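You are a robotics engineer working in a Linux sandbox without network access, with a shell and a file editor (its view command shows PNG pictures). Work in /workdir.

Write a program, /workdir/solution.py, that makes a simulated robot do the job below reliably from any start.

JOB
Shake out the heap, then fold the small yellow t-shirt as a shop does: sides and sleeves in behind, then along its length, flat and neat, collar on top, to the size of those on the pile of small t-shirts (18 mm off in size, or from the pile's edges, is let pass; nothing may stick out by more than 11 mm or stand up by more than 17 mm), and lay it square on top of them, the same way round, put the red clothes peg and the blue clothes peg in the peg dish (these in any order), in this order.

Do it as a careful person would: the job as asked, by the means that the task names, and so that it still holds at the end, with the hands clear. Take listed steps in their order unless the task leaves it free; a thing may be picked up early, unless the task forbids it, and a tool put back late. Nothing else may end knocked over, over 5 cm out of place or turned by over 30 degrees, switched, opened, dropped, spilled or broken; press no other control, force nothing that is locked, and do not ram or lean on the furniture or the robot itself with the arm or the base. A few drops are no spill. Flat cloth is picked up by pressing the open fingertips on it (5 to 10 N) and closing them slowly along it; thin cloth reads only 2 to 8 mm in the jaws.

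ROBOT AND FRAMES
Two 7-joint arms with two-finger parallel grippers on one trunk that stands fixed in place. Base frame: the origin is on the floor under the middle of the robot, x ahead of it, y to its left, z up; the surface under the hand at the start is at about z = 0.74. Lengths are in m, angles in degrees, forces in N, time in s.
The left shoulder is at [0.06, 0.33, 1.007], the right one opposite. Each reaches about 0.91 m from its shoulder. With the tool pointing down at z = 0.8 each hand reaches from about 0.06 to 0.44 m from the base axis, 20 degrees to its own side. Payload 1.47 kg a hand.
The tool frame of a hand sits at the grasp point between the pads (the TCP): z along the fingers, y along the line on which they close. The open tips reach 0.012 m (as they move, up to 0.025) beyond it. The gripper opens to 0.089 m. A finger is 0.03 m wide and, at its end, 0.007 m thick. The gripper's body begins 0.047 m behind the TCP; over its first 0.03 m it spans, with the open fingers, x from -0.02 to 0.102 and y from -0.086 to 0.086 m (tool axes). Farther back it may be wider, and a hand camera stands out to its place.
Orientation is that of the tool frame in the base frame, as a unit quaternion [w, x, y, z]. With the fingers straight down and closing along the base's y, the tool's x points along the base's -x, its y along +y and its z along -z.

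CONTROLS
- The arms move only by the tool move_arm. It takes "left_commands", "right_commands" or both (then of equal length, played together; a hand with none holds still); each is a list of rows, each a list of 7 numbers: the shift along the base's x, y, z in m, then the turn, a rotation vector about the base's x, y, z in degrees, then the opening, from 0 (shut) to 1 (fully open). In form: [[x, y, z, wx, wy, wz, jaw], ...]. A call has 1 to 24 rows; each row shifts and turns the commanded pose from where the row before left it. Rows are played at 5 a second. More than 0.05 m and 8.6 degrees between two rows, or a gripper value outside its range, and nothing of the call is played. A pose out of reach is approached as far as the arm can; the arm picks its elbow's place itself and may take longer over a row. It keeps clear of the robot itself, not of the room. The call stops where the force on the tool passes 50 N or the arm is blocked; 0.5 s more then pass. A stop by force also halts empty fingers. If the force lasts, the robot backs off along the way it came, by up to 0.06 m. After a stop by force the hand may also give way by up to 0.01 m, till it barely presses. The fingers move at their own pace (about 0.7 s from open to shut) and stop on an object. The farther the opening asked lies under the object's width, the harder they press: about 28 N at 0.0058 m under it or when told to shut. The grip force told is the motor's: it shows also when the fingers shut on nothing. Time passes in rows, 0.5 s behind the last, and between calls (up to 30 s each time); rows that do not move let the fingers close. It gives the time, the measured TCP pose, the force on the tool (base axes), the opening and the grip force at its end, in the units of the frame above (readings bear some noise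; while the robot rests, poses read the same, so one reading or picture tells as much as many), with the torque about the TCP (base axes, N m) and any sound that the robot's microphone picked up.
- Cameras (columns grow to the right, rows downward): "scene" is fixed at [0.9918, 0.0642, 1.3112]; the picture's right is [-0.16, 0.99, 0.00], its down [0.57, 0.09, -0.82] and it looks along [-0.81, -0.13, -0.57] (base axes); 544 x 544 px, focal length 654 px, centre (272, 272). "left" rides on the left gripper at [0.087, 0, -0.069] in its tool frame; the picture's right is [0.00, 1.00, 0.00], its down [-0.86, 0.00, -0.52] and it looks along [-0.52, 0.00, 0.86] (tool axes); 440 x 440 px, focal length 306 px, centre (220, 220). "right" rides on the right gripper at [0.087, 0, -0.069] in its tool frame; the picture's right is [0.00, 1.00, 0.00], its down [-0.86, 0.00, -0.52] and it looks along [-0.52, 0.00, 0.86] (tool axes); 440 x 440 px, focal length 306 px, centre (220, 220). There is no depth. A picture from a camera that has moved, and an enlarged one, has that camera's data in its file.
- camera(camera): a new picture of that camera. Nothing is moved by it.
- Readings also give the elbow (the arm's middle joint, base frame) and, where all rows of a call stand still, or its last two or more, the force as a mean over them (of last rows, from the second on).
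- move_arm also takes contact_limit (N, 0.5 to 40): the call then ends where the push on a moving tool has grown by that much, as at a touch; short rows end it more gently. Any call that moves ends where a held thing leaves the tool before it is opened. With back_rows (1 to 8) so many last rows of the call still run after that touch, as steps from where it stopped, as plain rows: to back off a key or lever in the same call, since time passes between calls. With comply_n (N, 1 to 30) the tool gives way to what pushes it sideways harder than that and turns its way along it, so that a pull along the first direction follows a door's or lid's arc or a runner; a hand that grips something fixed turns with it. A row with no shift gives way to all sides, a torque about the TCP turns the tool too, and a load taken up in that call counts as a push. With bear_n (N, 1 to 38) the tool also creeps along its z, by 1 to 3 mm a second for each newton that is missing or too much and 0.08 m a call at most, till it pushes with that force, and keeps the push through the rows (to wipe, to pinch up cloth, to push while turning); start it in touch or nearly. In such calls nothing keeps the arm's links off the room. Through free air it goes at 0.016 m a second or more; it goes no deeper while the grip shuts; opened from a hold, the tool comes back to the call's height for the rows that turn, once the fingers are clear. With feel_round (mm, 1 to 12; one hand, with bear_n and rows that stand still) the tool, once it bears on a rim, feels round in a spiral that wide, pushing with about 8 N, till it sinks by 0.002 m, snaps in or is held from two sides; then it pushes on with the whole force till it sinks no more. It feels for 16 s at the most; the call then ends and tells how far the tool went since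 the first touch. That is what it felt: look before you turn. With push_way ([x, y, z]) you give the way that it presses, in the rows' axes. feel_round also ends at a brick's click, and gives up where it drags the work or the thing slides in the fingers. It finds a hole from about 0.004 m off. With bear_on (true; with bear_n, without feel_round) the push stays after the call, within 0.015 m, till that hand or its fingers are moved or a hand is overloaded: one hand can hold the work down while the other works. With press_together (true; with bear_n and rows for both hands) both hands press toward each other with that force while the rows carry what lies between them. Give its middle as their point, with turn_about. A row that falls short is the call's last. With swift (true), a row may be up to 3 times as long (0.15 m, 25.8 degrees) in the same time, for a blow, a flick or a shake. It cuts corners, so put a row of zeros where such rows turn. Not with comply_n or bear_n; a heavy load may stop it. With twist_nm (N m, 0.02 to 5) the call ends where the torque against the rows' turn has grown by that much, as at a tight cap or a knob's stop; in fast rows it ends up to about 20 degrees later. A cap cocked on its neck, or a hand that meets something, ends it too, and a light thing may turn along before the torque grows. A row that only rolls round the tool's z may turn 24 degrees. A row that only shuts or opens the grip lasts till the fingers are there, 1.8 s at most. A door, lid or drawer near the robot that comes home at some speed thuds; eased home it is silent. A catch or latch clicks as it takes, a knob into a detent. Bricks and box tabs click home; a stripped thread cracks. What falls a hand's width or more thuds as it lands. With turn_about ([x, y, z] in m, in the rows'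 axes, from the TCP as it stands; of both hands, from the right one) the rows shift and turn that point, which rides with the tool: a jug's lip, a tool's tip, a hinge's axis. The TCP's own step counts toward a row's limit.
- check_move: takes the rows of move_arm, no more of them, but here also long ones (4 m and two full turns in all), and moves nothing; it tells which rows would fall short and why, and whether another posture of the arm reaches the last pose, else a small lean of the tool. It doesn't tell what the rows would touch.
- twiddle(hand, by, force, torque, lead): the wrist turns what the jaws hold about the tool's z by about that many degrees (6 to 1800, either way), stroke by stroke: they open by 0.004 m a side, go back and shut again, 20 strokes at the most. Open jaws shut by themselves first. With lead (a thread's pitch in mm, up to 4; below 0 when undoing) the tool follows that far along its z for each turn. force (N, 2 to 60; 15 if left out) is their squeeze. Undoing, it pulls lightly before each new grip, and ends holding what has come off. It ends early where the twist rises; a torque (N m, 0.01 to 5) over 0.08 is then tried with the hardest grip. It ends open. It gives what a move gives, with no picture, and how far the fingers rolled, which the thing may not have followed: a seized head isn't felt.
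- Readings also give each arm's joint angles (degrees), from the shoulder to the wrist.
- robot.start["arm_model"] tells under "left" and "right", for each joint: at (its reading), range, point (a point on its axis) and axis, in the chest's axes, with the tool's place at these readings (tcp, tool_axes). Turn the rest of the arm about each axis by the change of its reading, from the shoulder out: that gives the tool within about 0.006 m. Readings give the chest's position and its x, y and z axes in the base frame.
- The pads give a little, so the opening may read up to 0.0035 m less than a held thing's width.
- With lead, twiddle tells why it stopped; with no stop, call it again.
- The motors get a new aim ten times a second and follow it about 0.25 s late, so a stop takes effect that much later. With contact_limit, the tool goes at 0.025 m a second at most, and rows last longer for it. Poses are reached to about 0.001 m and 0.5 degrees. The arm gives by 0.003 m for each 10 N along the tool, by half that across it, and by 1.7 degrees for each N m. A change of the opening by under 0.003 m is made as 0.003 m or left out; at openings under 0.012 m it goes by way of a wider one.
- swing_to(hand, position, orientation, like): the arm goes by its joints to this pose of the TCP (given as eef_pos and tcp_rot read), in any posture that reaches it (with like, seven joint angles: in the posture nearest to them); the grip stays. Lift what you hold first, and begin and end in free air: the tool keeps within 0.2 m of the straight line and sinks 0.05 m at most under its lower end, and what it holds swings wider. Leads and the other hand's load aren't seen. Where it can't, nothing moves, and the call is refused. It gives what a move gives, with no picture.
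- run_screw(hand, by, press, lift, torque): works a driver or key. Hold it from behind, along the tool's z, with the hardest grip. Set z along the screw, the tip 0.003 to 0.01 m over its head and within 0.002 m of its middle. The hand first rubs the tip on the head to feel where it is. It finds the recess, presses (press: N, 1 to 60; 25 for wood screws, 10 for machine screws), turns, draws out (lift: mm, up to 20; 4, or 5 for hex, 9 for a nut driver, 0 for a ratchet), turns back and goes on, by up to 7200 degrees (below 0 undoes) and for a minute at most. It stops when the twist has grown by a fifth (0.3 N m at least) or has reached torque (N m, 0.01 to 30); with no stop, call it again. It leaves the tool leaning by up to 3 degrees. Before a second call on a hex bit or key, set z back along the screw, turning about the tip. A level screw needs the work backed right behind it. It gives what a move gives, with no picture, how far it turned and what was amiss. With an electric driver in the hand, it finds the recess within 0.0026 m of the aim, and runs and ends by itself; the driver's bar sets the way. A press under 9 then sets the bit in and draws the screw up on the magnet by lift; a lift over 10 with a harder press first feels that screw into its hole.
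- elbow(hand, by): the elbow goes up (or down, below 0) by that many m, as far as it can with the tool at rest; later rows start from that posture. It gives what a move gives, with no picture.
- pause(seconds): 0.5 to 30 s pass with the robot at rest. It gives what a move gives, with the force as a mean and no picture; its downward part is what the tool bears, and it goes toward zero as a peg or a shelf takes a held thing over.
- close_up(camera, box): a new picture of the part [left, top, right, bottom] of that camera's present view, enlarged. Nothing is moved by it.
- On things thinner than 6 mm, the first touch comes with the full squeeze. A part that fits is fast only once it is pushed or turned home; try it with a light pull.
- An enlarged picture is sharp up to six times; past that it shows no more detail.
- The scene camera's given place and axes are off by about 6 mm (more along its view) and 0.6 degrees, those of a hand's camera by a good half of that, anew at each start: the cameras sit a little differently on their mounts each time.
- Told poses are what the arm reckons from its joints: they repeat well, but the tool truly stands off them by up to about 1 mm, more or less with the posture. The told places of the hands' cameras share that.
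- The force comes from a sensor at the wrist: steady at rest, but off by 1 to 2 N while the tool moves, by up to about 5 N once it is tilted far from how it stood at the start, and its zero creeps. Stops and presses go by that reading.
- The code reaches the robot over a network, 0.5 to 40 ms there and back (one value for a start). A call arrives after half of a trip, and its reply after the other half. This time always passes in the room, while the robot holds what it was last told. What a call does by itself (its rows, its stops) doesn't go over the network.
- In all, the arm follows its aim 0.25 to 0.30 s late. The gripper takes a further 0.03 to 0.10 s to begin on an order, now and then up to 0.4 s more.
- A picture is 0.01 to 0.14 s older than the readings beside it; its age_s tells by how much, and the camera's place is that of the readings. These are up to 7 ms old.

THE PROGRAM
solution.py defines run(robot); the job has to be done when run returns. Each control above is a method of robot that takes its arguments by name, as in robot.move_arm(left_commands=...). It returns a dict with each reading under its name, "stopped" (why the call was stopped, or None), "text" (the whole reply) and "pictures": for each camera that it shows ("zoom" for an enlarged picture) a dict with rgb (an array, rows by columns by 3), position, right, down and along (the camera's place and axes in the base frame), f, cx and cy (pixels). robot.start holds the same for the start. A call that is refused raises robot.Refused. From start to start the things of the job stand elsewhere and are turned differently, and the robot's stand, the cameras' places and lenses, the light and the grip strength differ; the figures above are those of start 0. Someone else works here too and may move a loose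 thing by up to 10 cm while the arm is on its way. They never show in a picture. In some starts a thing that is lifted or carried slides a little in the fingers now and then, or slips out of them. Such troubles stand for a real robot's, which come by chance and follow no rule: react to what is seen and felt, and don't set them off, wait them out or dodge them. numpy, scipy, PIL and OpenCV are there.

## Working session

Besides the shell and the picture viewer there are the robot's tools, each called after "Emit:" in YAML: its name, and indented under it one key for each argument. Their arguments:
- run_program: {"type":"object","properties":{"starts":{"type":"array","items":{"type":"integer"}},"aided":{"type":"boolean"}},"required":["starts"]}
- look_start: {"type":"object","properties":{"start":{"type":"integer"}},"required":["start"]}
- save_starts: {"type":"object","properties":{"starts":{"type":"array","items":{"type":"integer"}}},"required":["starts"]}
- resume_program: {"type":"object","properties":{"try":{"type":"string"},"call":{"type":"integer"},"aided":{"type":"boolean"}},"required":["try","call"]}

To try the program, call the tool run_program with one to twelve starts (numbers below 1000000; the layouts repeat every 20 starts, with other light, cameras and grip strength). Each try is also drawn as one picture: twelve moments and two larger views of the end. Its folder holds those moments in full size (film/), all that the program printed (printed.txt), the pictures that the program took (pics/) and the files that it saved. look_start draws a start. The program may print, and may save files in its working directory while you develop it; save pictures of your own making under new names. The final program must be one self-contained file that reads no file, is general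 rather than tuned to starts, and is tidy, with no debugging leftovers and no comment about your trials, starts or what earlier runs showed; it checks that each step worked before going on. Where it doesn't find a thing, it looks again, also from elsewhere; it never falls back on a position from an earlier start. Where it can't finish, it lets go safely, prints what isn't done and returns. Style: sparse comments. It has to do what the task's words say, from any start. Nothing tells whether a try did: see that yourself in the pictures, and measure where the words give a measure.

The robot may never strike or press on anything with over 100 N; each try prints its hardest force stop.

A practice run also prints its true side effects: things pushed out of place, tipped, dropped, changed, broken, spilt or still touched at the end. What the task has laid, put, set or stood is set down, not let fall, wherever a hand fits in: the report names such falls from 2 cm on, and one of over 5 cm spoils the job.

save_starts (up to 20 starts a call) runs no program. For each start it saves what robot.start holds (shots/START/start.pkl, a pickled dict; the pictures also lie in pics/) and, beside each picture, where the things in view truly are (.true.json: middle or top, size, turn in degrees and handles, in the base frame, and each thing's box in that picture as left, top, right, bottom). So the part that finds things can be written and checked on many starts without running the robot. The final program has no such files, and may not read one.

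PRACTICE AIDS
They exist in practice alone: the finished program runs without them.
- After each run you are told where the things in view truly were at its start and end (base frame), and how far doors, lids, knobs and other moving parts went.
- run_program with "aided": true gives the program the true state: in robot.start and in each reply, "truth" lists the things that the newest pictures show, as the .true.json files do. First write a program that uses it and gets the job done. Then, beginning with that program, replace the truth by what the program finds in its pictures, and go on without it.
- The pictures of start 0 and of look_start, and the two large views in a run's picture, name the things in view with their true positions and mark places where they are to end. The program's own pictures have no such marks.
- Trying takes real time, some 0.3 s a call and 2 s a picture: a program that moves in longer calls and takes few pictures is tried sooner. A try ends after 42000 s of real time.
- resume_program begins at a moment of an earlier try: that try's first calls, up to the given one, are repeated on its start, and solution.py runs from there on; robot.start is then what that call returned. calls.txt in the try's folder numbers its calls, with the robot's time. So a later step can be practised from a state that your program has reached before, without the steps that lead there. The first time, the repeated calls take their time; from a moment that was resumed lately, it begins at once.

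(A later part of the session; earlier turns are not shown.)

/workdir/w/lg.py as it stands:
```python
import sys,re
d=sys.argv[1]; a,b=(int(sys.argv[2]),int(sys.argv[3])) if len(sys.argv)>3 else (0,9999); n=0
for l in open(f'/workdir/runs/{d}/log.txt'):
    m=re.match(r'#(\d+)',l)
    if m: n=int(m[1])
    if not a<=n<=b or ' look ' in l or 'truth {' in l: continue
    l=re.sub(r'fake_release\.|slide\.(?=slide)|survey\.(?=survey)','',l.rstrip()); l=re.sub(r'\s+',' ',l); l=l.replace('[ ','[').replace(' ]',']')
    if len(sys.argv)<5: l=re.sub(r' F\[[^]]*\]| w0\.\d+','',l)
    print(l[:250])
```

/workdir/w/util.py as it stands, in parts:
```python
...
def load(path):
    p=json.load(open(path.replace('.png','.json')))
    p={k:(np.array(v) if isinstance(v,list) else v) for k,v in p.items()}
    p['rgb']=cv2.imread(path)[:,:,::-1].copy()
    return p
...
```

```bash
cd /workdir && python3 w/lg.py 018_start118 14 200 | grep -v "spread.both.carry" | cut -c1-200
```

```text
#14 [25.0s/855] survey r:[0.196 -1.078 1.349] J[66 -38 -114 54 -59 39 -15]
#15 [27.2s/863] survey.home.travel l:[0.56 0.096 1.044] J[22 15 4 86 -1 80 6] r:[0.421 -0.363 1.26] J[16 -41 -12 115 -11 73 5]
STATE heap hem None flat None face_up None area 0.0307
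#17 [28.9s/870] shake_out.pinch.travel r:[0.579 -0.367 0.837] J[4 19 -8 116 4 45 55]
#18 [30.3s/875] shake_out.pinch r:[0.576 -0.368 0.764] J[3 27 -7 118 5 35 54]
#19 [32.9s/885] shake_out.pinch r:[0.576 -0.368 0.792] J[3 24 -8 117 5 39 54]
#20 [34.6s/892] shake_out.carry r:[0.578 -0.367 0.964] J[4 10 -9 106 2 64 56]
#21 [36.5s/898] shake_out.carry r:[0.55 -0.392 1.381] J[5 -2 -11 61 -1 88 -7]
#22 [38.9s/907] shake_out.shake r:[0.551 -0.391 1.38] J[4 -2 -11 61 -1 88 -7]
#23 [40.3s/912] shake_out.trail.carry r:[0.799 -0.525 1.351] J[-3 26 -18 60 16 24 -3]
#24 [44.7s/926] shake_out.trail.carry r:[0.419 -0.164 0.774] J[27 8 -2 145 0 27 44]
#25 [47.1s/933] shake_out.trail.release r:[0.418 -0.163 0.844] J[27 -3 -2 142 0 40 45]
#26 [48.9s/940] home.travel r:[0.421 -0.364 1.261] J[25 -43 -16 115 -17 74 10]
STATE line hem None flat None face_up None area 0.0563
#28 [51.1s/947] spread.pinch.travel l:[0.42 -0.166 0.835] J[43 36 14 90 -10 55 18] r:[0.767 -0.476 0.837] J[1 60 -26 51 21 68 23]
#29 [52.5s/953] spread.pinch l:[0.42 -0.165 0.765] J[44 42 13 92 -12 47 19] r:[0.766 -0.476 0.766] J[1 65 -24 55 22 59 23]
#30 [55.0s/964] spread.pinch l:[0.42 -0.165 0.794] J[43 40 13 91 -11 50 18] r:[0.766 -0.476 0.795] J[2 62 -25 55 21 62 23]
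gap 0.522 -0.1697
#39 [67.6s/1017] spread.shake l:[0.305 -0.17 1.145] J[47 23 25 60 -10 100 -7] r:[0.431 -0.676 1.144] J[2 13 -54 77 10 95 26]
#42 [74.4s/1046] spread.release l:[0.624 -0.088 0.845] J[29 54 15 58 -13 67 -34] r:[0.747 -0.594 0.845] J[-4 58 -33 60 32 58 41]
#43 [77.2s/1056] home.travel l:[0.56 0.097 1.044] J[19 15 7 86 -2 79 6] r:[0.422 -0.362 1.262] J[32 -44 -19 114 -22 76 14]
flat [0.406 -0.413] 14.0525 area 0.1604 len 0.4295 half 0.1737 askew 0.0002 sleeves 0.2503
STATE spread hem [array([0.364, -0.246]), array([0.448, -0.58])] flat False face_up False area 0.1604
#45 [79.1s/1063] spread.pinch.travel l:[0.378 -0.255 0.835] J[48 49 21 70 -17 64 -6] r:[0.456 -0.566 0.836] J[14 14 -46 129 15 43 34]
#46 [81.3s/1069] spread.pinch l:[0.379 -0.255 0.768] J[49 54 19 72 -18 57 -5] r:[0.457 -0.565 0.766] J[8 24 -38 130 26 34 26]
#47 [83.8s/1077] spread.pinch l:[0.38 -0.254 0.796] J[48 52 20 72 -18 60 -6] r:[0.456 -0.565 0.794] J[11 19 -41 130 21 37 30]
gap 0.4024 0.2086
#56 [93.5s/1112] spread.shake l:[0.653 -0.11 1.236] J[20 25 24 64 -15 45 -48] r:[0.643 -0.52 1.242] J[16 16 -45 66 14 76 67]
#59 [100.8s/1137] spread.release l:[0.402 -0.111 0.847] J[31 26 24 105 -14 51 -30] r:[0.389 -0.514 0.846] J[23 -10 -53 146 -12 41 72]
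#60 [103.6s/1147] home.travel l:[0.559 0.095 1.044] J[17 15 9 86 -2 79 6] r:[0.421 -0.362 1.26] J[42 -47 -23 114 -28 79 19]
flat [0.386 -0.312] -2.1162 area 0.1717 len 0.4614 half 0.1723 askew 0.0001 sleeves 0.2495
STATE laid hem [array([0.392, -0.14]), array([0.38 , -0.484])] flat True face_up False area 0.1717
side 1 [0.386 -0.312] -2.1162 excess 0.083 0.1533
#62 [106.7s/1158] fold_side.pinch.travel l:[0.391 -0.146 0.838] J[52 22 10 120 -84 34 118] r:[0.731 -0.088 0.839] J[33 59 -27 54 24 68 0]
#63 [108.9s/1165] fold_side.pinch l:[0.391 -0.148 0.769] J[54 32 9 117 -95 35 131] r:[0.729 -0.088 0.766] J[33 63 -25 58 25 59 -1]
#64 [111.6s/1172] fold_side.pinch l:[0.391 -0.147 0.782] J[53 30 9 118 -94 34 129] r:[0.73 -0.088 0.778] J[33 62 -25 57 25 61 0]
 fold left 0.0146 0.1611 0.045 0.0644
 fold right 0.337 0.2369 0.045 0.033
#65 [114.8s/1181] fold_side.carry l:[0.387 -0.244 0.774] J[58 43 12 98 -82 41 118] r:[0.722 -0.291 0.781] J[23 51 -28 79 28 52 -22]
#66 [117.1s/1187] fold_side.release l:[0.385 -0.277 0.844] J[58 40 15 92 -73 46 107] r:[0.721 -0.323 0.851] J[21 45 -30 78 25 60 -23]
#67 [119.5s/1192] fold_side.home.travel l:[0.561 0.097 1.045] J[5 16 24 85 -6 80 9] r:[0.423 -0.363 1.26] J[32 -44 -19 114 -21 76 13]
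side 1 [0.387 -0.268] -2.1211 excess 0.0016 0.0019
side -1 [0.387 -0.269] -1.6891 excess 0.0832 0.1531
#69 [122.6s/1201] fold_side.pinch.travel l:[0.388 -0.416 0.837] J[61 59 7 66 -52 18 56] r:[0.715 -0.517 0.835] J[6 57 -40 62 35 71 -29]
#70 [124.8s/1208] fold_side.pinch l:[0.388 -0.416 0.77] J[64 67 2 62 -53 13 61] r:[0.717 -0.515 0.768] J[5 63 -37 63 36 65 -30]
#71 [127.5s/1219] fold_side.pinch l:[0.387 -0.416 0.782] J[63 65 3 63 -53 14 59] r:[0.717 -0.515 0.781] J[4 62 -37 62 35 66 -29]
 fold left 0.0147 0.1597 0.0 0.0368
 fold right 0.3362 0.2366 0.0 -0.0017
#72 [131.3s/1234] fold_side.carry l:[0.39 -0.294 0.774] J[85 55 -38 92 -70 -17 97] r:[0.723 -0.278 0.779] J[28 58 -37 71 35 62 -11]
#73 [133.8s/1243] fold_side.release l:[0.39 -0.262 0.845] J[71 36 -20 102 -81 -6 92] r:[0.724 -0.247 0.85] J[29 53 -38 66 32 70 -6]
#74 [136.5s/1250] fold_side.home.travel l:[0.562 0.098 1.044] J[3 16 26 86 -7 80 10] r:[0.423 -0.362 1.26] J[46 -48 -24 113 -31 80 21]
side -1 [0.387 -0.269] -1.6783 excess 0.0011 0.0012
strip [0.387 -0.269] -1.8388 0.4623 [0.18 0.18 0.182 0.182 0.184 0.184 0.184 0.184 0.186 0.186 0.188 0.188 0.19 0.192 0.194 0.194 0.196 0.196 0.198 0.198]
#76 [139.5s/1258] fold_length.pinch_end.pinch.travel l:[0.402 -0.185 0.839] J[10 35 46 117 0 12 -48] r:[0.395 -0.339 0.836] J[28 -14 -30 154 -12 39 100]
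#77 [141.7s/1265] fold_length.pinch_end.pinch l:[0.401 -0.186 0.769] J[15 44 40 116 -3 4 -49] r:[0.396 -0.339 0.765] J[31 1 -32 157 2 22 89]
#78 [145.0s/1276] fold_length.pinch_end.pinch l:[0.402 -0.187 0.784] J[14 43 41 116 -3 6 -49] r:[0.396 -0.339 0.779] J[30 -2 -33 156 -2 26 92]
 back 0.16 0.2581
#79 [150.7s/1295] fold_length.carry l:[0.729 -0.189 0.802] J[4 103 82 57 -23 3 -115] r:[0.725 -0.349 0.789] J[17 54 -29 71 27 62 77]
 > the left forearm leant on something, up to 53 N
 > stopped in row 24 (left hand): the arm was blocked (forearm on something outside); the commanded pose is now the measured one
#80 [151.7s/1300] fold_length.carry l:[0.731 -0.188 0.801] J[4 105 84 56 -24 4 -118] r:[0.726 -0.35 0.787] J[17 54 -29 71 27 61 77]
 > the left forearm leant on something, up to 60 N
 > stopped in row 1 (left hand): the arm was blocked (forearm on something outside); the commanded pose is now the measured one
#81 [152.6s/1304] fold_length.carry l:[0.732 -0.188 0.803] J[4 105 85 56 -24 4 -118] r:[0.727 -0.349 0.789] J[17 55 -29 70 27 61 77]
 > the left forearm leant on something, up to 66 N
 > stopped in row 1 (left hand): the arm was blocked (forearm on something outside); the commanded pose is now the measured one
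#82 [154.6s/1311] fold_length.release l:[0.763 -0.188 0.872] J[8 97 83 47 -22 10 -112] r:[0.758 -0.35 0.861] J[11 59 -28 50 25 76 81]
 > the left forearm leant on something, up to 9 N
#83 [157.4s/1320] fold_length.home.travel l:[0.56 0.098 1.043] J[32 15 -9 86 2 79 4] r:[0.422 -0.363 1.26] J[41 -47 -23 114 -28 78 18]
 thing peg dish [0.549, 0.03, 0.754] -89.0 0
 thing small linen hamper [0.799, 0.06, 0.785] -117.0 0
strip [0.485 -0.272] -1.9426 0.2314 [-2. -2. -2. -2. 0.216 0.216 0.216 0.216 0.216 0.214 0.216 0.214 0.214 0.214 0.214 0.214 -2. -2. -2. -2.]
#85 [158.7s/1324] packet.find.peek.travel r:[0.541 -0.276 1.048] J[46 -24 -35 134 -32 38 30]
packet [0.601 -0.276] -1.8967 0.2312 0.2156
#87 [161.1s/1332] turn_over.pinch_end.pinch.travel l:[0.499 -0.189 0.84] J[27 38 22 97 27 26 -73] r:[0.496 -0.343 0.835] J[32 6 -34 135 5 40 87]
#88 [162.5s/1336] turn_over.pinch_end.pinch l:[0.499 -0.189 0.77] J[27 47 23 96 30 20 -79] r:[0.495 -0.342 0.766] J[32 18 -32 136 18 30 77]
#89 [165.2s/1344] turn_over.pinch_end.pinch l:[0.498 -0.189 0.782] J[27 45 23 97 30 21 -78] r:[0.496 -0.342 0.78] J[32 16 -33 136 16 32 78]
#90 [168.2s/1353] turn_over.both.carry l:[0.396 -0.185 1.031] J[29 10 24 106 26 41 -57] r:[0.393 -0.339 1.035] J[32 -33 -26 132 -14 78 104]
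#91 [172.2s/1365] turn_over.both.carry l:[0.683 -0.191 0.775] J[19 72 31 60 26 20 -98] r:[0.685 -0.348 0.781] J[20 46 -28 86 25 54 76]
#92 [174.6s/1372] turn_over.release l:[0.714 -0.191 0.842] J[22 71 27 48 23 31 -90] r:[0.715 -0.349 0.854] J[17 47 -29 73 23 66 79]
#93 [177.1s/1378] turn_over.travel l:[0.561 0.096 1.046] J[35 15 -12 85 3 80 3]
#94 [178.8s/1382] turn_over.packet.find.peek.travel r:[0.502 -0.274 1.048] J[40 -31 -28 140 -33 40 32]
packet [0.576 -0.275] 177.9018 0.246 0.2144
#96 [181.1s/1390] turn_round.slide.travel r:[0.577 -0.274 0.833] J[53 30 -52 114 30 51 -94]
#97 [182.5s/1393] turn_round.slide r:[0.575 -0.276 0.761] J[48 38 -45 115 39 43 -100]
#98 [183.2s/1395] turn_round.slide r:[0.576 -0.275 0.757] J[48 38 -44 115 39 43 -101]
#99 [188.4s/1414] turn_round.slide r:[0.571 -0.276 0.753] J[63 53 -63 114 60 55 68]
#100 [189.4s/1418] turn_round.slide r:[0.57 -0.275 0.813] J[67 47 -70 114 53 60 72]
#101 [191.3s/1425] turn_round.packet.find.peek.travel r:[0.511 -0.276 1.047] J[138 38 -136 139 38 41 -20]
packet [0.571 -0.275] -2.4864 0.2452 0.2166
#103 [193.9s/1433] stack.find_pile.find.peek.travel r:[0.504 -0.692 1.073] J[103 -2 -148 107 26 52 -59]
 thing red patch plug [0.769, -0.833, 0.747] -90.0 90
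pile [0.558 -0.696] -2.4811 [np.float64(0.21796880092761092), np.float64(0.19572285948074883)]
#105 [195.4s/1439] stack.nudge_pile.travel r:[0.699 -0.705 0.867] J[135 -58 -152 53 -20 62 -22]
#106 [196.1s/1442] stack.nudge_pile r:[0.702 -0.7 0.826] J[133 -61 -149 56 -24 57 -19]
#107 [199.4s/1455] stack.nudge_pile r:[0.698 -0.701 0.754] J[133 -68 -150 56 -27 52 -20]
#108 [201.9s/1473] stack.nudge_pile r:[0.643 -0.703 0.757] J[124 -57 -150 77 -27 43 -18]
#109 [203.2s/1480] stack.nudge_pile r:[0.668 -0.703 0.863] J[126 -52 -146 68 -24 56 -20]
#110 [204.6s/1487] stack.find_pile.find.peek.travel r:[0.466 -0.694 1.073] J[72 5 -124 111 35 56 -67]
 thing small folded green t-shirt [0.503, -0.69, 0.771] -94.0 0
 thing small folded blue t-shirt [0.511, -0.703, 0.75] -95.0 0
pile [0.503 -0.692] -4.5085 [np.float64(0.2194764520426397), np.float64(0.19701564854676126)]
stack -2.0222 0.421 -0.2331
#112 [207.1s/1495] stack.slide.travel r:[0.566 -0.274 0.833] J[90 53 -78 132 70 32 -8]
#113 [209.3s/1503] stack.slide r:[0.565 -0.272 0.762] J[82 56 -65 129 82 26 -14]
#114 [210.0s/1505] stack.slide r:[0.565 -0.272 0.759] J[82 57 -64 129 83 25 -14]
#115 [213.8s/1516] stack.slide r:[0.766 -0.709 0.76] J[-8 79 -48 48 61 44 -22]
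#116 [215.6s/1521] stack.slide r:[0.765 -0.711 0.823] J[-7 72 -49 51 58 49 -21]
#117 [217.5s/1526] stack.find_pile.find.peek.travel r:[0.444 -0.693 1.073] J[19 -16 -65 116 11 50 -53]
pile [0.503 -0.691] -4.4745 [np.float64(0.21884335612961775), np.float64(0.19552414640678106)]
#119 [219.2s/1534] stack.packet.find.peek.travel r:[0.713 -0.711 1.045] J[-8 47 -51 61 62 65 -58]
 thing red patch plug [0.769, -0.867, 0.747] -90.0 90
 thing white patch plug [0.769, -0.894, 0.747] -90.0 90
 thing white patch plug [0.769, -0.928, 0.747] -90.0 90
packet [0.77 -0.713] -4.1884 0.2456 0.2174
stack -0.2861 -0.0009 0.0014
#121 [221.3s/1541] stack.pinch.travel r:[0.658 -0.705 0.84] J[-6 71 -63 50 55 80 45]
#122 [222.6s/1547] stack.pinch r:[0.661 -0.703 0.774] J[-6 75 -60 52 56 74 45]
#123 [226.0s/1558] stack.pinch r:[0.659 -0.703 0.784] J[-6 74 -60 52 55 75 45]
#124 [228.8s/1568] stack.carry r:[0.405 -0.682 0.819] J[25 50 -77 121 57 58 12]
#125 [230.4s/1574] stack.release r:[0.374 -0.679 0.891] J[33 46 -91 123 50 64 12]
#126 [232.3s/1581] check_stack.find.peek.travel r:[0.444 -0.691 1.089] J[59 14 -118 111 43 64 -73]
RESULT [-0. 0.] -0.0911 0.2468 0.2154
#128 [233.8s/1586] nudge_pile.travel r:[0.355 -0.68 0.863] J[48 -2 -102 139 23 30 -68]
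#129 [234.8s/1590] nudge_pile r:[0.356 -0.679 0.822] J[63 -14 -117 141 5 21 -57]
#130 [237.9s/1599] nudge_pile r:[0.355 -0.68 0.758] J[79 -24 -136 142 -8 10 -48]
#131 [239.7s/1609] nudge_pile r:[0.417 -0.684 0.759] J[93 -28 -143 133 -12 13 -40]
#132 [241.0s/1614] nudge_pile r:[0.392 -0.682 0.863] J[68 -10 -117 135 10 28 -55]
#133 [243.7s/1623] travel r:[0.422 -0.365 1.26] J[97 55 -153 111 52 97 -46]
#134 [245.7s/1630] put_peg.find.peek.travel l:[0.504 -0.007 0.965] J[49 4 -7 122 -36 36 68]
#136 [247.6s/1637] put_peg.find.peek.travel l:[0.494 0.027 0.963] J[48 -2 -8 129 -37 34 67]
#138 [249.5s/1644] put_peg.find.peek.travel l:[0.334 0.003 0.883] J[53 -8 5 147 -50 34 98]
#140 [252.0s/1653] put_peg.travel l:[0.374 0.013 0.823] J[68 4 -23 144 22 20 -43]
peg red [0.378 0.007] [0.381 0.007] [0.38 0.007] -69.1022 dish [0.546 0.028] 0.4273
#142 [252.9s/1657] put_peg l:[0.377 0.013 0.785] J[69 12 -22 143 39 15 -58]
#143 [254.5s/1662] put_peg l:[0.378 0.013 0.768] J[66 15 -18 142 45 14 -63]
 > stopped in row 3 (left hand): the force on the tool changed by as much as was asked; the commanded pose now lies on the row's line, as far along as the tool got
#144 [256.4s/1669] put_peg l:[0.378 0.013 0.769] J[66 15 -18 142 45 14 -63]
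#145 [257.4s/1673] put_peg l:[0.377 0.012 0.805] J[71 8 -25 143 30 18 -50]
#146 [259.8s/1684] put_peg l:[0.541 0.015 0.807] J[78 35 -45 114 30 30 17]
#147 [262.1s/1695] put_peg l:[0.54 0.017 0.773] J[75 38 -41 115 32 26 16]
 > stopped in row 4 (left hand): the force on the tool changed by as much as was asked; the commanded pose now lies on the row's line, as far along as the tool got
#148 [263.8s/1701] put_peg l:[0.539 0.016 0.822] J[80 33 -46 115 27 32 19]
#149 [265.0s/1704] put_peg.find.peek.travel l:[0.493 0.028 0.963] J[135 21 -98 131 1 27 40]
 thing red clothes peg [0.549, 0.017, 0.749] 1.0 0
#151 [266.1s/1707] put_peg.find.peek.travel l:[0.506 -0.008 0.963] J[120 23 -82 123 2 30 42]
#153 [267.1s/1711] put_peg.find.peek.travel l:[0.491 0.028 0.963] J[136 20 -99 131 1 27 40]
#155 [268.2s/1715] put_peg.find.peek.travel l:[0.391 0.037 0.883] J[154 28 -103 150 7 17 48]
#157 [269.9s/1721] put_peg.travel l:[0.438 0.041 0.823] J[158 -17 -124 135 -5 26 -51]
peg blue [0.438 0.037] [0.441 0.038] [0.44 0.038] -85.6354 dish [0.545 0.029] 1.0224
#159 [270.8s/1725] put_peg l:[0.44 0.044 0.786] J[162 -24 -130 136 -15 21 -44]
#160 [272.5s/1730] put_peg l:[0.439 0.044 0.766] J[164 -28 -133 135 -21 19 -40]
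 > stopped in row 3 (left hand): the force on the tool changed by as much as was asked; the commanded pose now lies on the row's line, as far along as the tool got
#161 [274.4s/1738] put_peg l:[0.439 0.044 0.767] J[163 -27 -133 135 -21 19 -40]
#162 [275.6s/1742] put_peg l:[0.439 0.044 0.806] J[154 -23 -122 136 -16 24 -44]
 > stopped in row 2 (left hand): the held thing left the tool; the commanded pose is now the measured one
#163 [277.1s/1748] put_peg l:[0.439 0.044 0.833] J[148 -19 -115 135 -10 28 -46]
#164 [278.7s/1754] put_peg.find.peek.travel l:[0.493 0.029 0.963] J[130 39 -95 129 35 33 16]
 thing blue clothes peg [0.419, 0.031, 0.745] -100.0 180
#166 [280.6s/1759] put_peg.find.peek.travel l:[0.369 0.028 0.884] J[154 46 -96 148 44 27 24]
#168 [282.7s/1767] put_peg.travel l:[0.418 0.038 0.824] J[153 -18 -119 135 -4 30 -64]
peg blue [0.417 0.032] [0.418 0.033] [0.418 0.033] -99.8083 dish [0.546 0.028] 0.3545
#170 [283.5s/1770] put_peg l:[0.417 0.04 0.784] J[160 -24 -127 136 -12 24 -59]
#171 [285.2s/1776] put_peg l:[0.419 0.038 0.766] J[164 -27 -132 136 -16 21 -57]
 > stopped in row 2 (left hand): the force on the tool changed by as much as was asked; the commanded pose now lies on the row's line, as far along as the tool got
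#172 [288.2s/1790] put_peg l:[0.419 0.038 0.767] J[163 -27 -131 136 -16 21 -58]
#173 [289.2s/1794] put_peg l:[0.417 0.04 0.806] J[154 -22 -120 136 -10 27 -60]
#174 [292.2s/1806] put_peg l:[0.541 0.039 0.806] J[164 -38 -126 114 -60 43 74]
#175 [294.5s/1818] put_peg l:[0.54 0.04 0.771] J[164 -44 -126 114 -69 44 80]
 > stopped in row 4 (left hand): the force on the tool changed by as much as was asked; the commanded pose now lies on the row's line, as far along as the tool got
#176 [296.3s/1826] put_peg l:[0.54 0.04 0.821] J[159 -40 -119 114 -63 48 75]
#177 [297.9s/1831] put_peg.find.peek.travel l:[0.492 0.028 0.962] J[125 -13 -82 127 -53 43 78]
 thing red clothes peg [0.549, 0.014, 0.749] -1.0 0
 thing blue clothes peg [0.55, 0.041, 0.749] 0.0 180
#179 [299.0s/1837] travel l:[0.518 0.052 0.993] J[128 -22 -85 118 -45 54 58]
 > the left forearm leant on something, up to 19 N
 > stopped in row 3 (left hand): the arm was blocked; the commanded pose is now the measured one
#180 [300.1s/1840] travel l:[0.56 0.099 1.043] J[149 -36 -101 85 -35 88 28]
 > the left forearm leant on something, up to 10 N
#181 [301.8s/1847] peek.travel r:[0.468 -0.755 1.034] J[77 -12 -127 105 20 49 -62]
 thing small folded green t-shirt [0.549, -0.687, 0.771] -91.0 0
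 thing small folded blue t-shirt [0.555, -0.698, 0.75] -93.0 0
 thing red patch plug [0.769, -0.833, 0.747] -90.0 90
 thing red patch plug [0.769, -0.867, 0.747] -90.0 90
 thing white patch plug [0.769, -0.894, 0.747] -90.0 90
 thing white patch plug [0.769, -0.928, 0.747] -90.0 90
#183 [303.0s/1852] peek.travel r:[0.471 -0.633 1.037] J[78 17 -127 124 47 53 -73]
```

View /workdir/runs/018_start118/film.png

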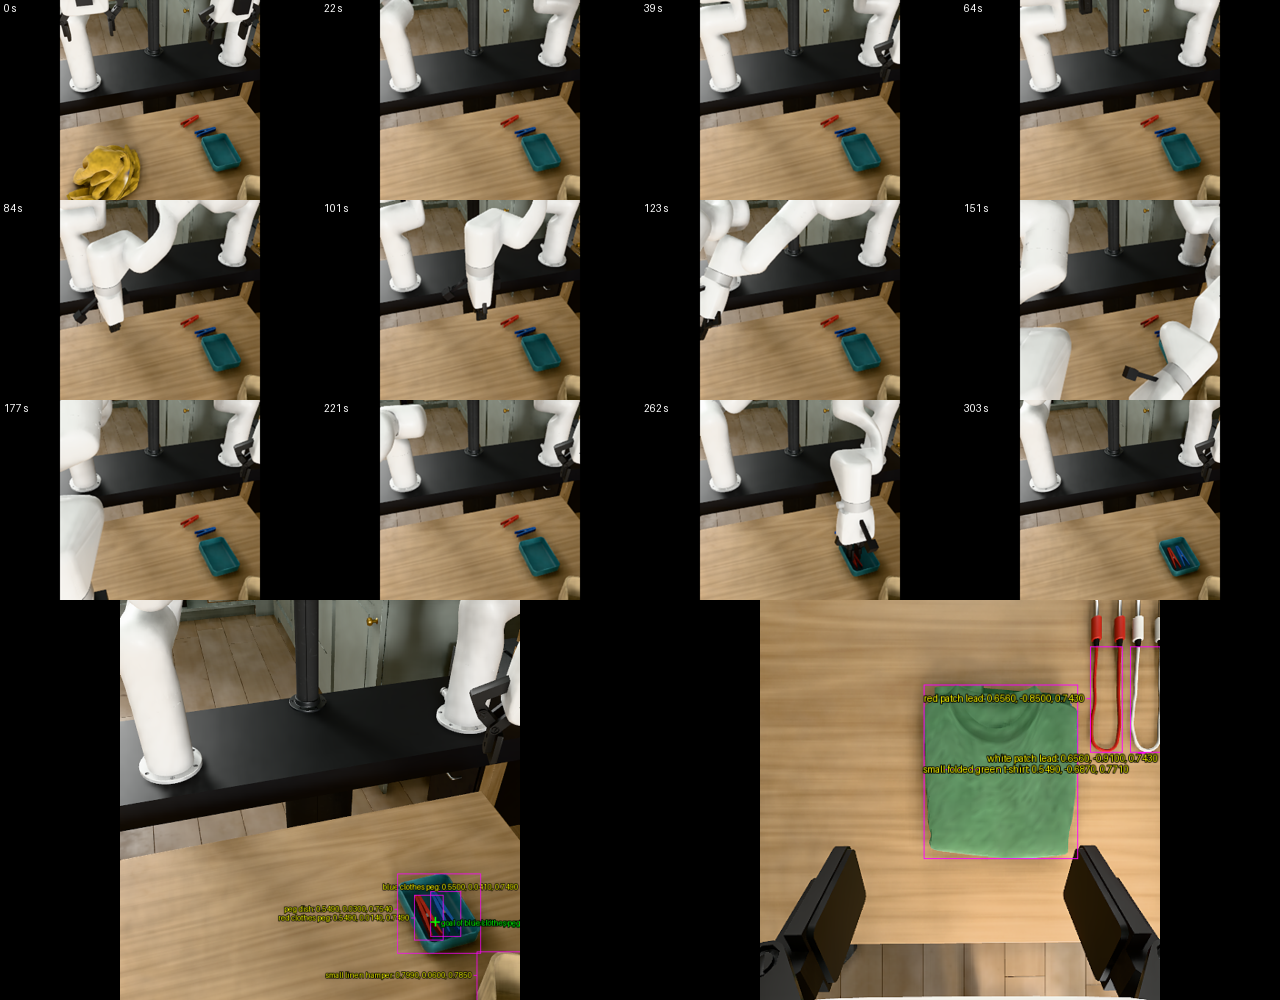

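```bash
cd /workdir && grep -h "^pile" runs/018_*/log.txt | sed 's/np.float64//g' | awk '{print}' | cut -c1-90 | awk 'NR%3==1'; python3 - <<'E'
import json,glob
for i in range(20):
    for cam in ('scene','right'):
        for t in json.load(open(f'/workdir/shots/{i}/pics/000_{cam}.true.json'))['things']:
            if 'green' in t['name'] and cam=='scene': print(i,t['size'],t['foot_top_z'],end='; ')
E
python3 w/lg.py 018_start100 56 103 | cut -c1-200; python3 w/lg.py 018_start117 38 45 F
```

```text
pile [ 0.535 -0.532] 2.6592 [(0.22050542212188723), (0.19639490938131907)]
pile [ 0.603 -0.62 ] 11.0574 [(0.2234736081422551), (0.2001919063819949)]
pile [ 0.601 -0.656] 2.5432 [(0.22448933835501295), (0.2018010324623281)]
pile [ 0.523 -0.655] 0.5725 [(0.22660821897239847), (0.20188999646889144)]
pile [ 0.645 -0.673] 7.8746 [(0.22285766076776153), (0.20053884588058424)]
pile [ 0.641 -0.673] 6.1079 [(0.22257407338850674), (0.20064050655928536)]
pile [ 0.541 -0.658] 10.1467 [(0.22686061199736696), (0.20292343771540455)]
pile [ 0.406 -0.667] 4.4251 [(0.22767699807581604), (0.2045080891904747)]
pile [ 0.62 -0.7 ] 10.4854 [(0.2217917091938354), (0.19920806816231756)]
pile [ 0.672 -0.66 ] -19.0557 [(0.22385764099592653), (0.20117279657160902)]
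pile [ 0.657 -0.65 ] -22.3962 [(0.22538211468627145), (0.2018919718457693)]
pile [ 0.56  -0.696] -2.3938 [(0.2192101295954338), (0.19566846930901732)]
pile [ 0.503 -0.691] -4.4745 [(0.21884335612961775), (0.19552414640678106)]
2 [0.215, 0.244, 0.021] [0.761, 0.781]; 4 [0.215, 0.244, 0.021] [0.761, 0.781]; #56 [99.7s/1304] spread.shake l:[0.689 0.048 1.239] J[16 19 11 65 -5 57 -66] r:[0.678 -0.359 1.242] J[6 14 -11 64 3 75 87]
#57 [101.7s/1314] spread.both.carry l:[0.812 0.043 1.186] J[15 34 9 63 -9 26 -66] r:[0.802 -0.365 1.19] J[6 27 -14 63 9 48 85]
#58 [105.5s/1331] spread.both.carry l:[0.405 0.052 0.773] J[26 15 12 134 -6 31 -48] r:[0.388 -0.35 0.774] J[11 -2 -14 158 -2 24 90]
#59 [107.8s/1339] spread.release l:[0.403 0.053 0.844] J[25 6 14 133 -2 42 -52] r:[0.388 -0.348 0.845] J[9 -16 -13 156 -6 40 93]
#60 [110.6s/1349] home.travel l:[0.559 0.259 1.044] J[9 5 -1 98 0 77 -12] r:[0.422 -0.201 1.26] J[34 -34 -3 111 -19 75 32]
flat [0.386 -0.148] -2.1162 area 0.1717 len 0.4614 half 0.1723 askew 0.0001 sleeves 0.2495
STATE laid hem [array([0.392, 0.024]), array([0.38, -0.32])] flat True face_up False area 0.1717
side 1 [0.386 -0.148] -2.1162 excess 0.0826 0.153
#62 [113.9s/1361] fold_side.pinch.travel l:[0.391 0.017 0.838] J[-47 -42 90 154 -47 -19 94] r:[0.723 0.076 0.838] J[34 59 -2 54 -6 47 22]
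#63 [115.3s/1368] fold_side.pinch l:[0.39 0.016 0.768] J[-56 -59 106 152 -34 -30 98] r:[0.727 0.076 0.792] J[33 64 -2 54 -6 42 22]
#64 [117.3s/1378] fold_side.pinch.release l:[0.39 0.016 0.839] J[-46 -41 91 154 -44 -17 92] r:[0.724 0.073 0.839] J[34 60 -2 53 -6 49 22]
 > stopped in row 5 (right hand): the held thing left the tool; the commanded pose is now the measured one
#65 [120.4s/1385] fold_side.home.travel l:[0.56 0.261 1.044] J[13 5 -5 98 0 76 -12] r:[0.422 -0.199 1.262] J[36 -34 -4 110 -20 75 32]
side 1 [0.386 -0.148] -2.1211 excess 0.0828 0.1531
#67 [123.6s/1398] fold_side.pinch.travel l:[0.391 0.017 0.838] J[-46 -40 92 155 -40 -17 87] r:[0.724 0.074 0.841] J[34 60 -1 53 -7 49 23]
#68 [125.1s/1404] fold_side.pinch l:[0.39 0.016 0.768] J[-57 -57 108 153 -31 -30 94] r:[0.727 0.077 0.792] J[33 64 -1 53 -7 42 23]
#69 [126.6s/1409] fold_side.pinch.release l:[0.39 0.016 0.839] J[-45 -41 91 155 -39 -17 87] r:[0.723 0.074 0.839] J[33 59 -1 54 -7 48 22]
#70 [129.7s/1417] fold_side.home.travel l:[0.56 0.262 1.044] J[13 5 -6 98 0 77 -12] r:[0.423 -0.199 1.262] J[35 -34 -4 111 -19 75 32]
side 1 [0.386 -0.148] -2.1211 excess 0.0828 0.1531
#72 [133.2s/1428] fold_side.pinch.travel l:[0.39 0.016 0.838] J[-46 -44 90 153 -52 -19 99] r:[0.724 0.074 0.836] J[34 60 -2 53 -6 48 22]
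#73 [134.5s/1434] fold_side.pinch l:[0.391 0.017 0.768] J[-56 -61 105 152 -38 -32 101] r:[0.727 0.077 0.792] J[34 64 -2 53 -6 43 22]
#74 [136.1s/1440] fold_side.pinch.release l:[0.391 0.016 0.839] J[-46 -44 90 153 -51 -19 99] r:[0.722 0.074 0.836] J[34 60 -3 54 -6 48 22]
#75 [139.1s/1450] fold_side.home.travel l:[0.561 0.263 1.044] J[14 5 -7 98 1 77 -13] r:[0.423 -0.199 1.264] J[37 -34 -5 110 -20 75 32]
side 1 [0.386 -0.148] -2.1211 excess 0.0828 0.1531
#78 [141.6s/1458] release l:[0.561 0.262 1.115] J[14 6 -7 85 1 89 -13] r:[0.423 -0.198 1.337] J[36 -26 -4 92 -19 86 29]
#79 [142.5s/1460] travel l:[0.56 0.261 1.044] J[14 5 -6 98 0 77 -13] r:[0.422 -0.2 1.259] J[37 -34 -5 111 -20 75 33]
#80 [144.4s/1465] put_peg.find.peek.travel l:[0.451 0.155 0.963] J[12 -25 16 152 -19 25 44]
#82 [145.7s/1469] put_peg.find.peek.travel l:[0.275 0.131 0.884] J[34 -48 30 176 -10 30 66]
#84 [148.2s/1475] put_peg.travel l:[0.324 0.142 0.823] J[68 -23 -43 166 -10 23 -46]
peg red [0.325 0.136] [0.328 0.135] [0.326 0.136] -80.4157 dish [0.506 0.144] 7.0386
#86 [149.1s/1478] put_peg l:[0.325 0.142 0.785] J[85 -14 -60 166 0 12 -55]
#87 [150.8s/1483] put_peg l:[0.325 0.142 0.767] J[104 -11 -75 166 10 7 -63]
 > stopped in row 3 (left hand): the force on the tool changed by as much as was asked; the commanded pose now lies on the row's line, as far along as the tool got
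#88 [152.2s/1487] put_peg l:[0.326 0.142 0.769] J[101 -11 -73 166 9 8 -62]
#89 [153.2s/1492] put_peg l:[0.326 0.142 0.807] J[73 -19 -48 166 -6 18 -49]
#90 [155.9s/1507] put_peg l:[0.501 0.132 0.806] J[76 18 -48 137 13 19 26]
#91 [158.2s/1520] put_peg l:[0.502 0.131 0.773] J[68 23 -39 136 20 15 22]
 > stopped in row 4 (left hand): the force on the tool changed by as much as was asked; the commanded pose now lies on the row's line, as far along as the tool got
#92 [160.1s/1527] put_peg l:[0.502 0.132 0.822] J[78 16 -51 136 10 22 28]
#93 [162.2s/1536] put_peg.find.peek.travel l:[0.452 0.144 0.963] J[81 -32 -47 146 -62 46 75]
 thing red clothes peg [0.511, 0.132, 0.749] 7.0 0
#96 [164.3s/1545] put_peg.find.peek.travel l:[0.349 0.151 0.884] J[75 -39 -39 166 -72 44 92]
#98 [166.2s/1554] put_peg.travel l:[0.358 0.152 0.892] J[72 -42 -43 165 -69 38 66]
 > the left forearm leant on something, up to 43 N
 > stopped in row 3 (left hand): the arm was blocked (forearm on something outside); the commanded pose is now the measured one
#99 [168.0s/1560] put_peg.travel l:[0.363 0.154 0.893] J[70 -41 -44 165 -65 35 53]
 > the left forearm leant on something, up to 36 N
 > stopped in row 3 (left hand): the arm was blocked (forearm on something outside); the commanded pose is now the measured one
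#100 [170.2s/1569] put_peg.find.peek.travel l:[0.452 0.144 0.962] J[72 -28 -40 147 -57 41 71]
#102 [172.1s/1577] put_peg.find.peek.travel l:[0.349 0.148 0.885] J[67 -35 -31 166 -68 39 91]
#38 [68.3s/1207] spread.both.carry l:[0.287 -0.032 1.144] F[-0.4 -0.1 0.4] w0.0 J[34 -9 21 97 4 92 -21] r:[0.413 -0.539 1.143] F[0.2 -0.2 -0.2] w0.0 J[1 -13 -27 100 -6 92 51]
gap 0.522 -0.0485
#39 [70.5s/1214] spread.shake l:[0.286 -0.032 1.145] F[0. 0. 0.] w0.0 J[34 -9 22 97 4 92 -21] r:[0.412 -0.538 1.144] F[0.1 0. -0.1] w0.0 J[2 -13 -28 100 -6 92 51]
#40 [71.5s/1219] spread.both.carry l:[0.287 -0.033 1.094] F[-0.2 -0.1 0.2] w0.0 J[34 -10 22 106 4 84 -21] r:[0.414 -0.539 1.093] F[0.2 0.1 -0.2] w0.0 J[1 -15 -27 110 -7 84 52]
#41 [74.3s/1231] spread.both.carry l:[0.599 0.04 0.797] F[0.2 -0.1 0.8] w0.0 J[23 38 7 93 -6 48 -44] r:[0.719 -0.46 0.782] F[0.3 -0.5 -1.7] w0.0 J[0 54 -19 68 18 60 55]
 > stopped in row 10 (left hand): the force on the tool passed its limit at 50 N (the readings are from after the stop); the commanded pose is now the measured one
#42 [75.9s/1237] spread.both.carry l:[0.61 0.039 0.796] F[-6.2 -2.1 24.7] w0.0 J[23 39 6 92 -7 47 -44] r:[0.734 -0.46 0.779] F[-0.1 0.1 -0.1] w0.0 J[0 58 -19 62 18 62 57]
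#43 [76.9s/1244] spread.both.carry l:[0.612 0.039 0.796] F[-1.9 -1.6 3.5] w0.0 J[23 39 6 92 -8 46 -44] r:[0.734 -0.459 0.775] F[0.6 0. 0.] w0.0 J[0 59 -19 62 18 62 57]
 > stopped in row 1 (left hand): the force on the tool passed its limit at 55 N (the readings are from after the stop); the commanded pose is now the measured one
#44 [79.3s/1253] spread.release l:[0.611 0.039 0.867] F[-0.2 -0.1 0.] w0.0269 J[22 34 8 88 -6 56 -45] r:[0.734 -0.459 0.847] F[0.3 0. -0.1] w0.0269 J[0 54 -19 59 17 70 58]
#45 [82.1s/1262] home.travel l:[0.559 0.234 1.043] F[0.1 0. -0.2] w0.0888 J[14 6 -3 98 1 77 -10] r:[0.422 -0.226 1.26] F[-0.4 0.4 -0.4] w0.0883 J[30 -36 -4 112 -17 74 27]
```

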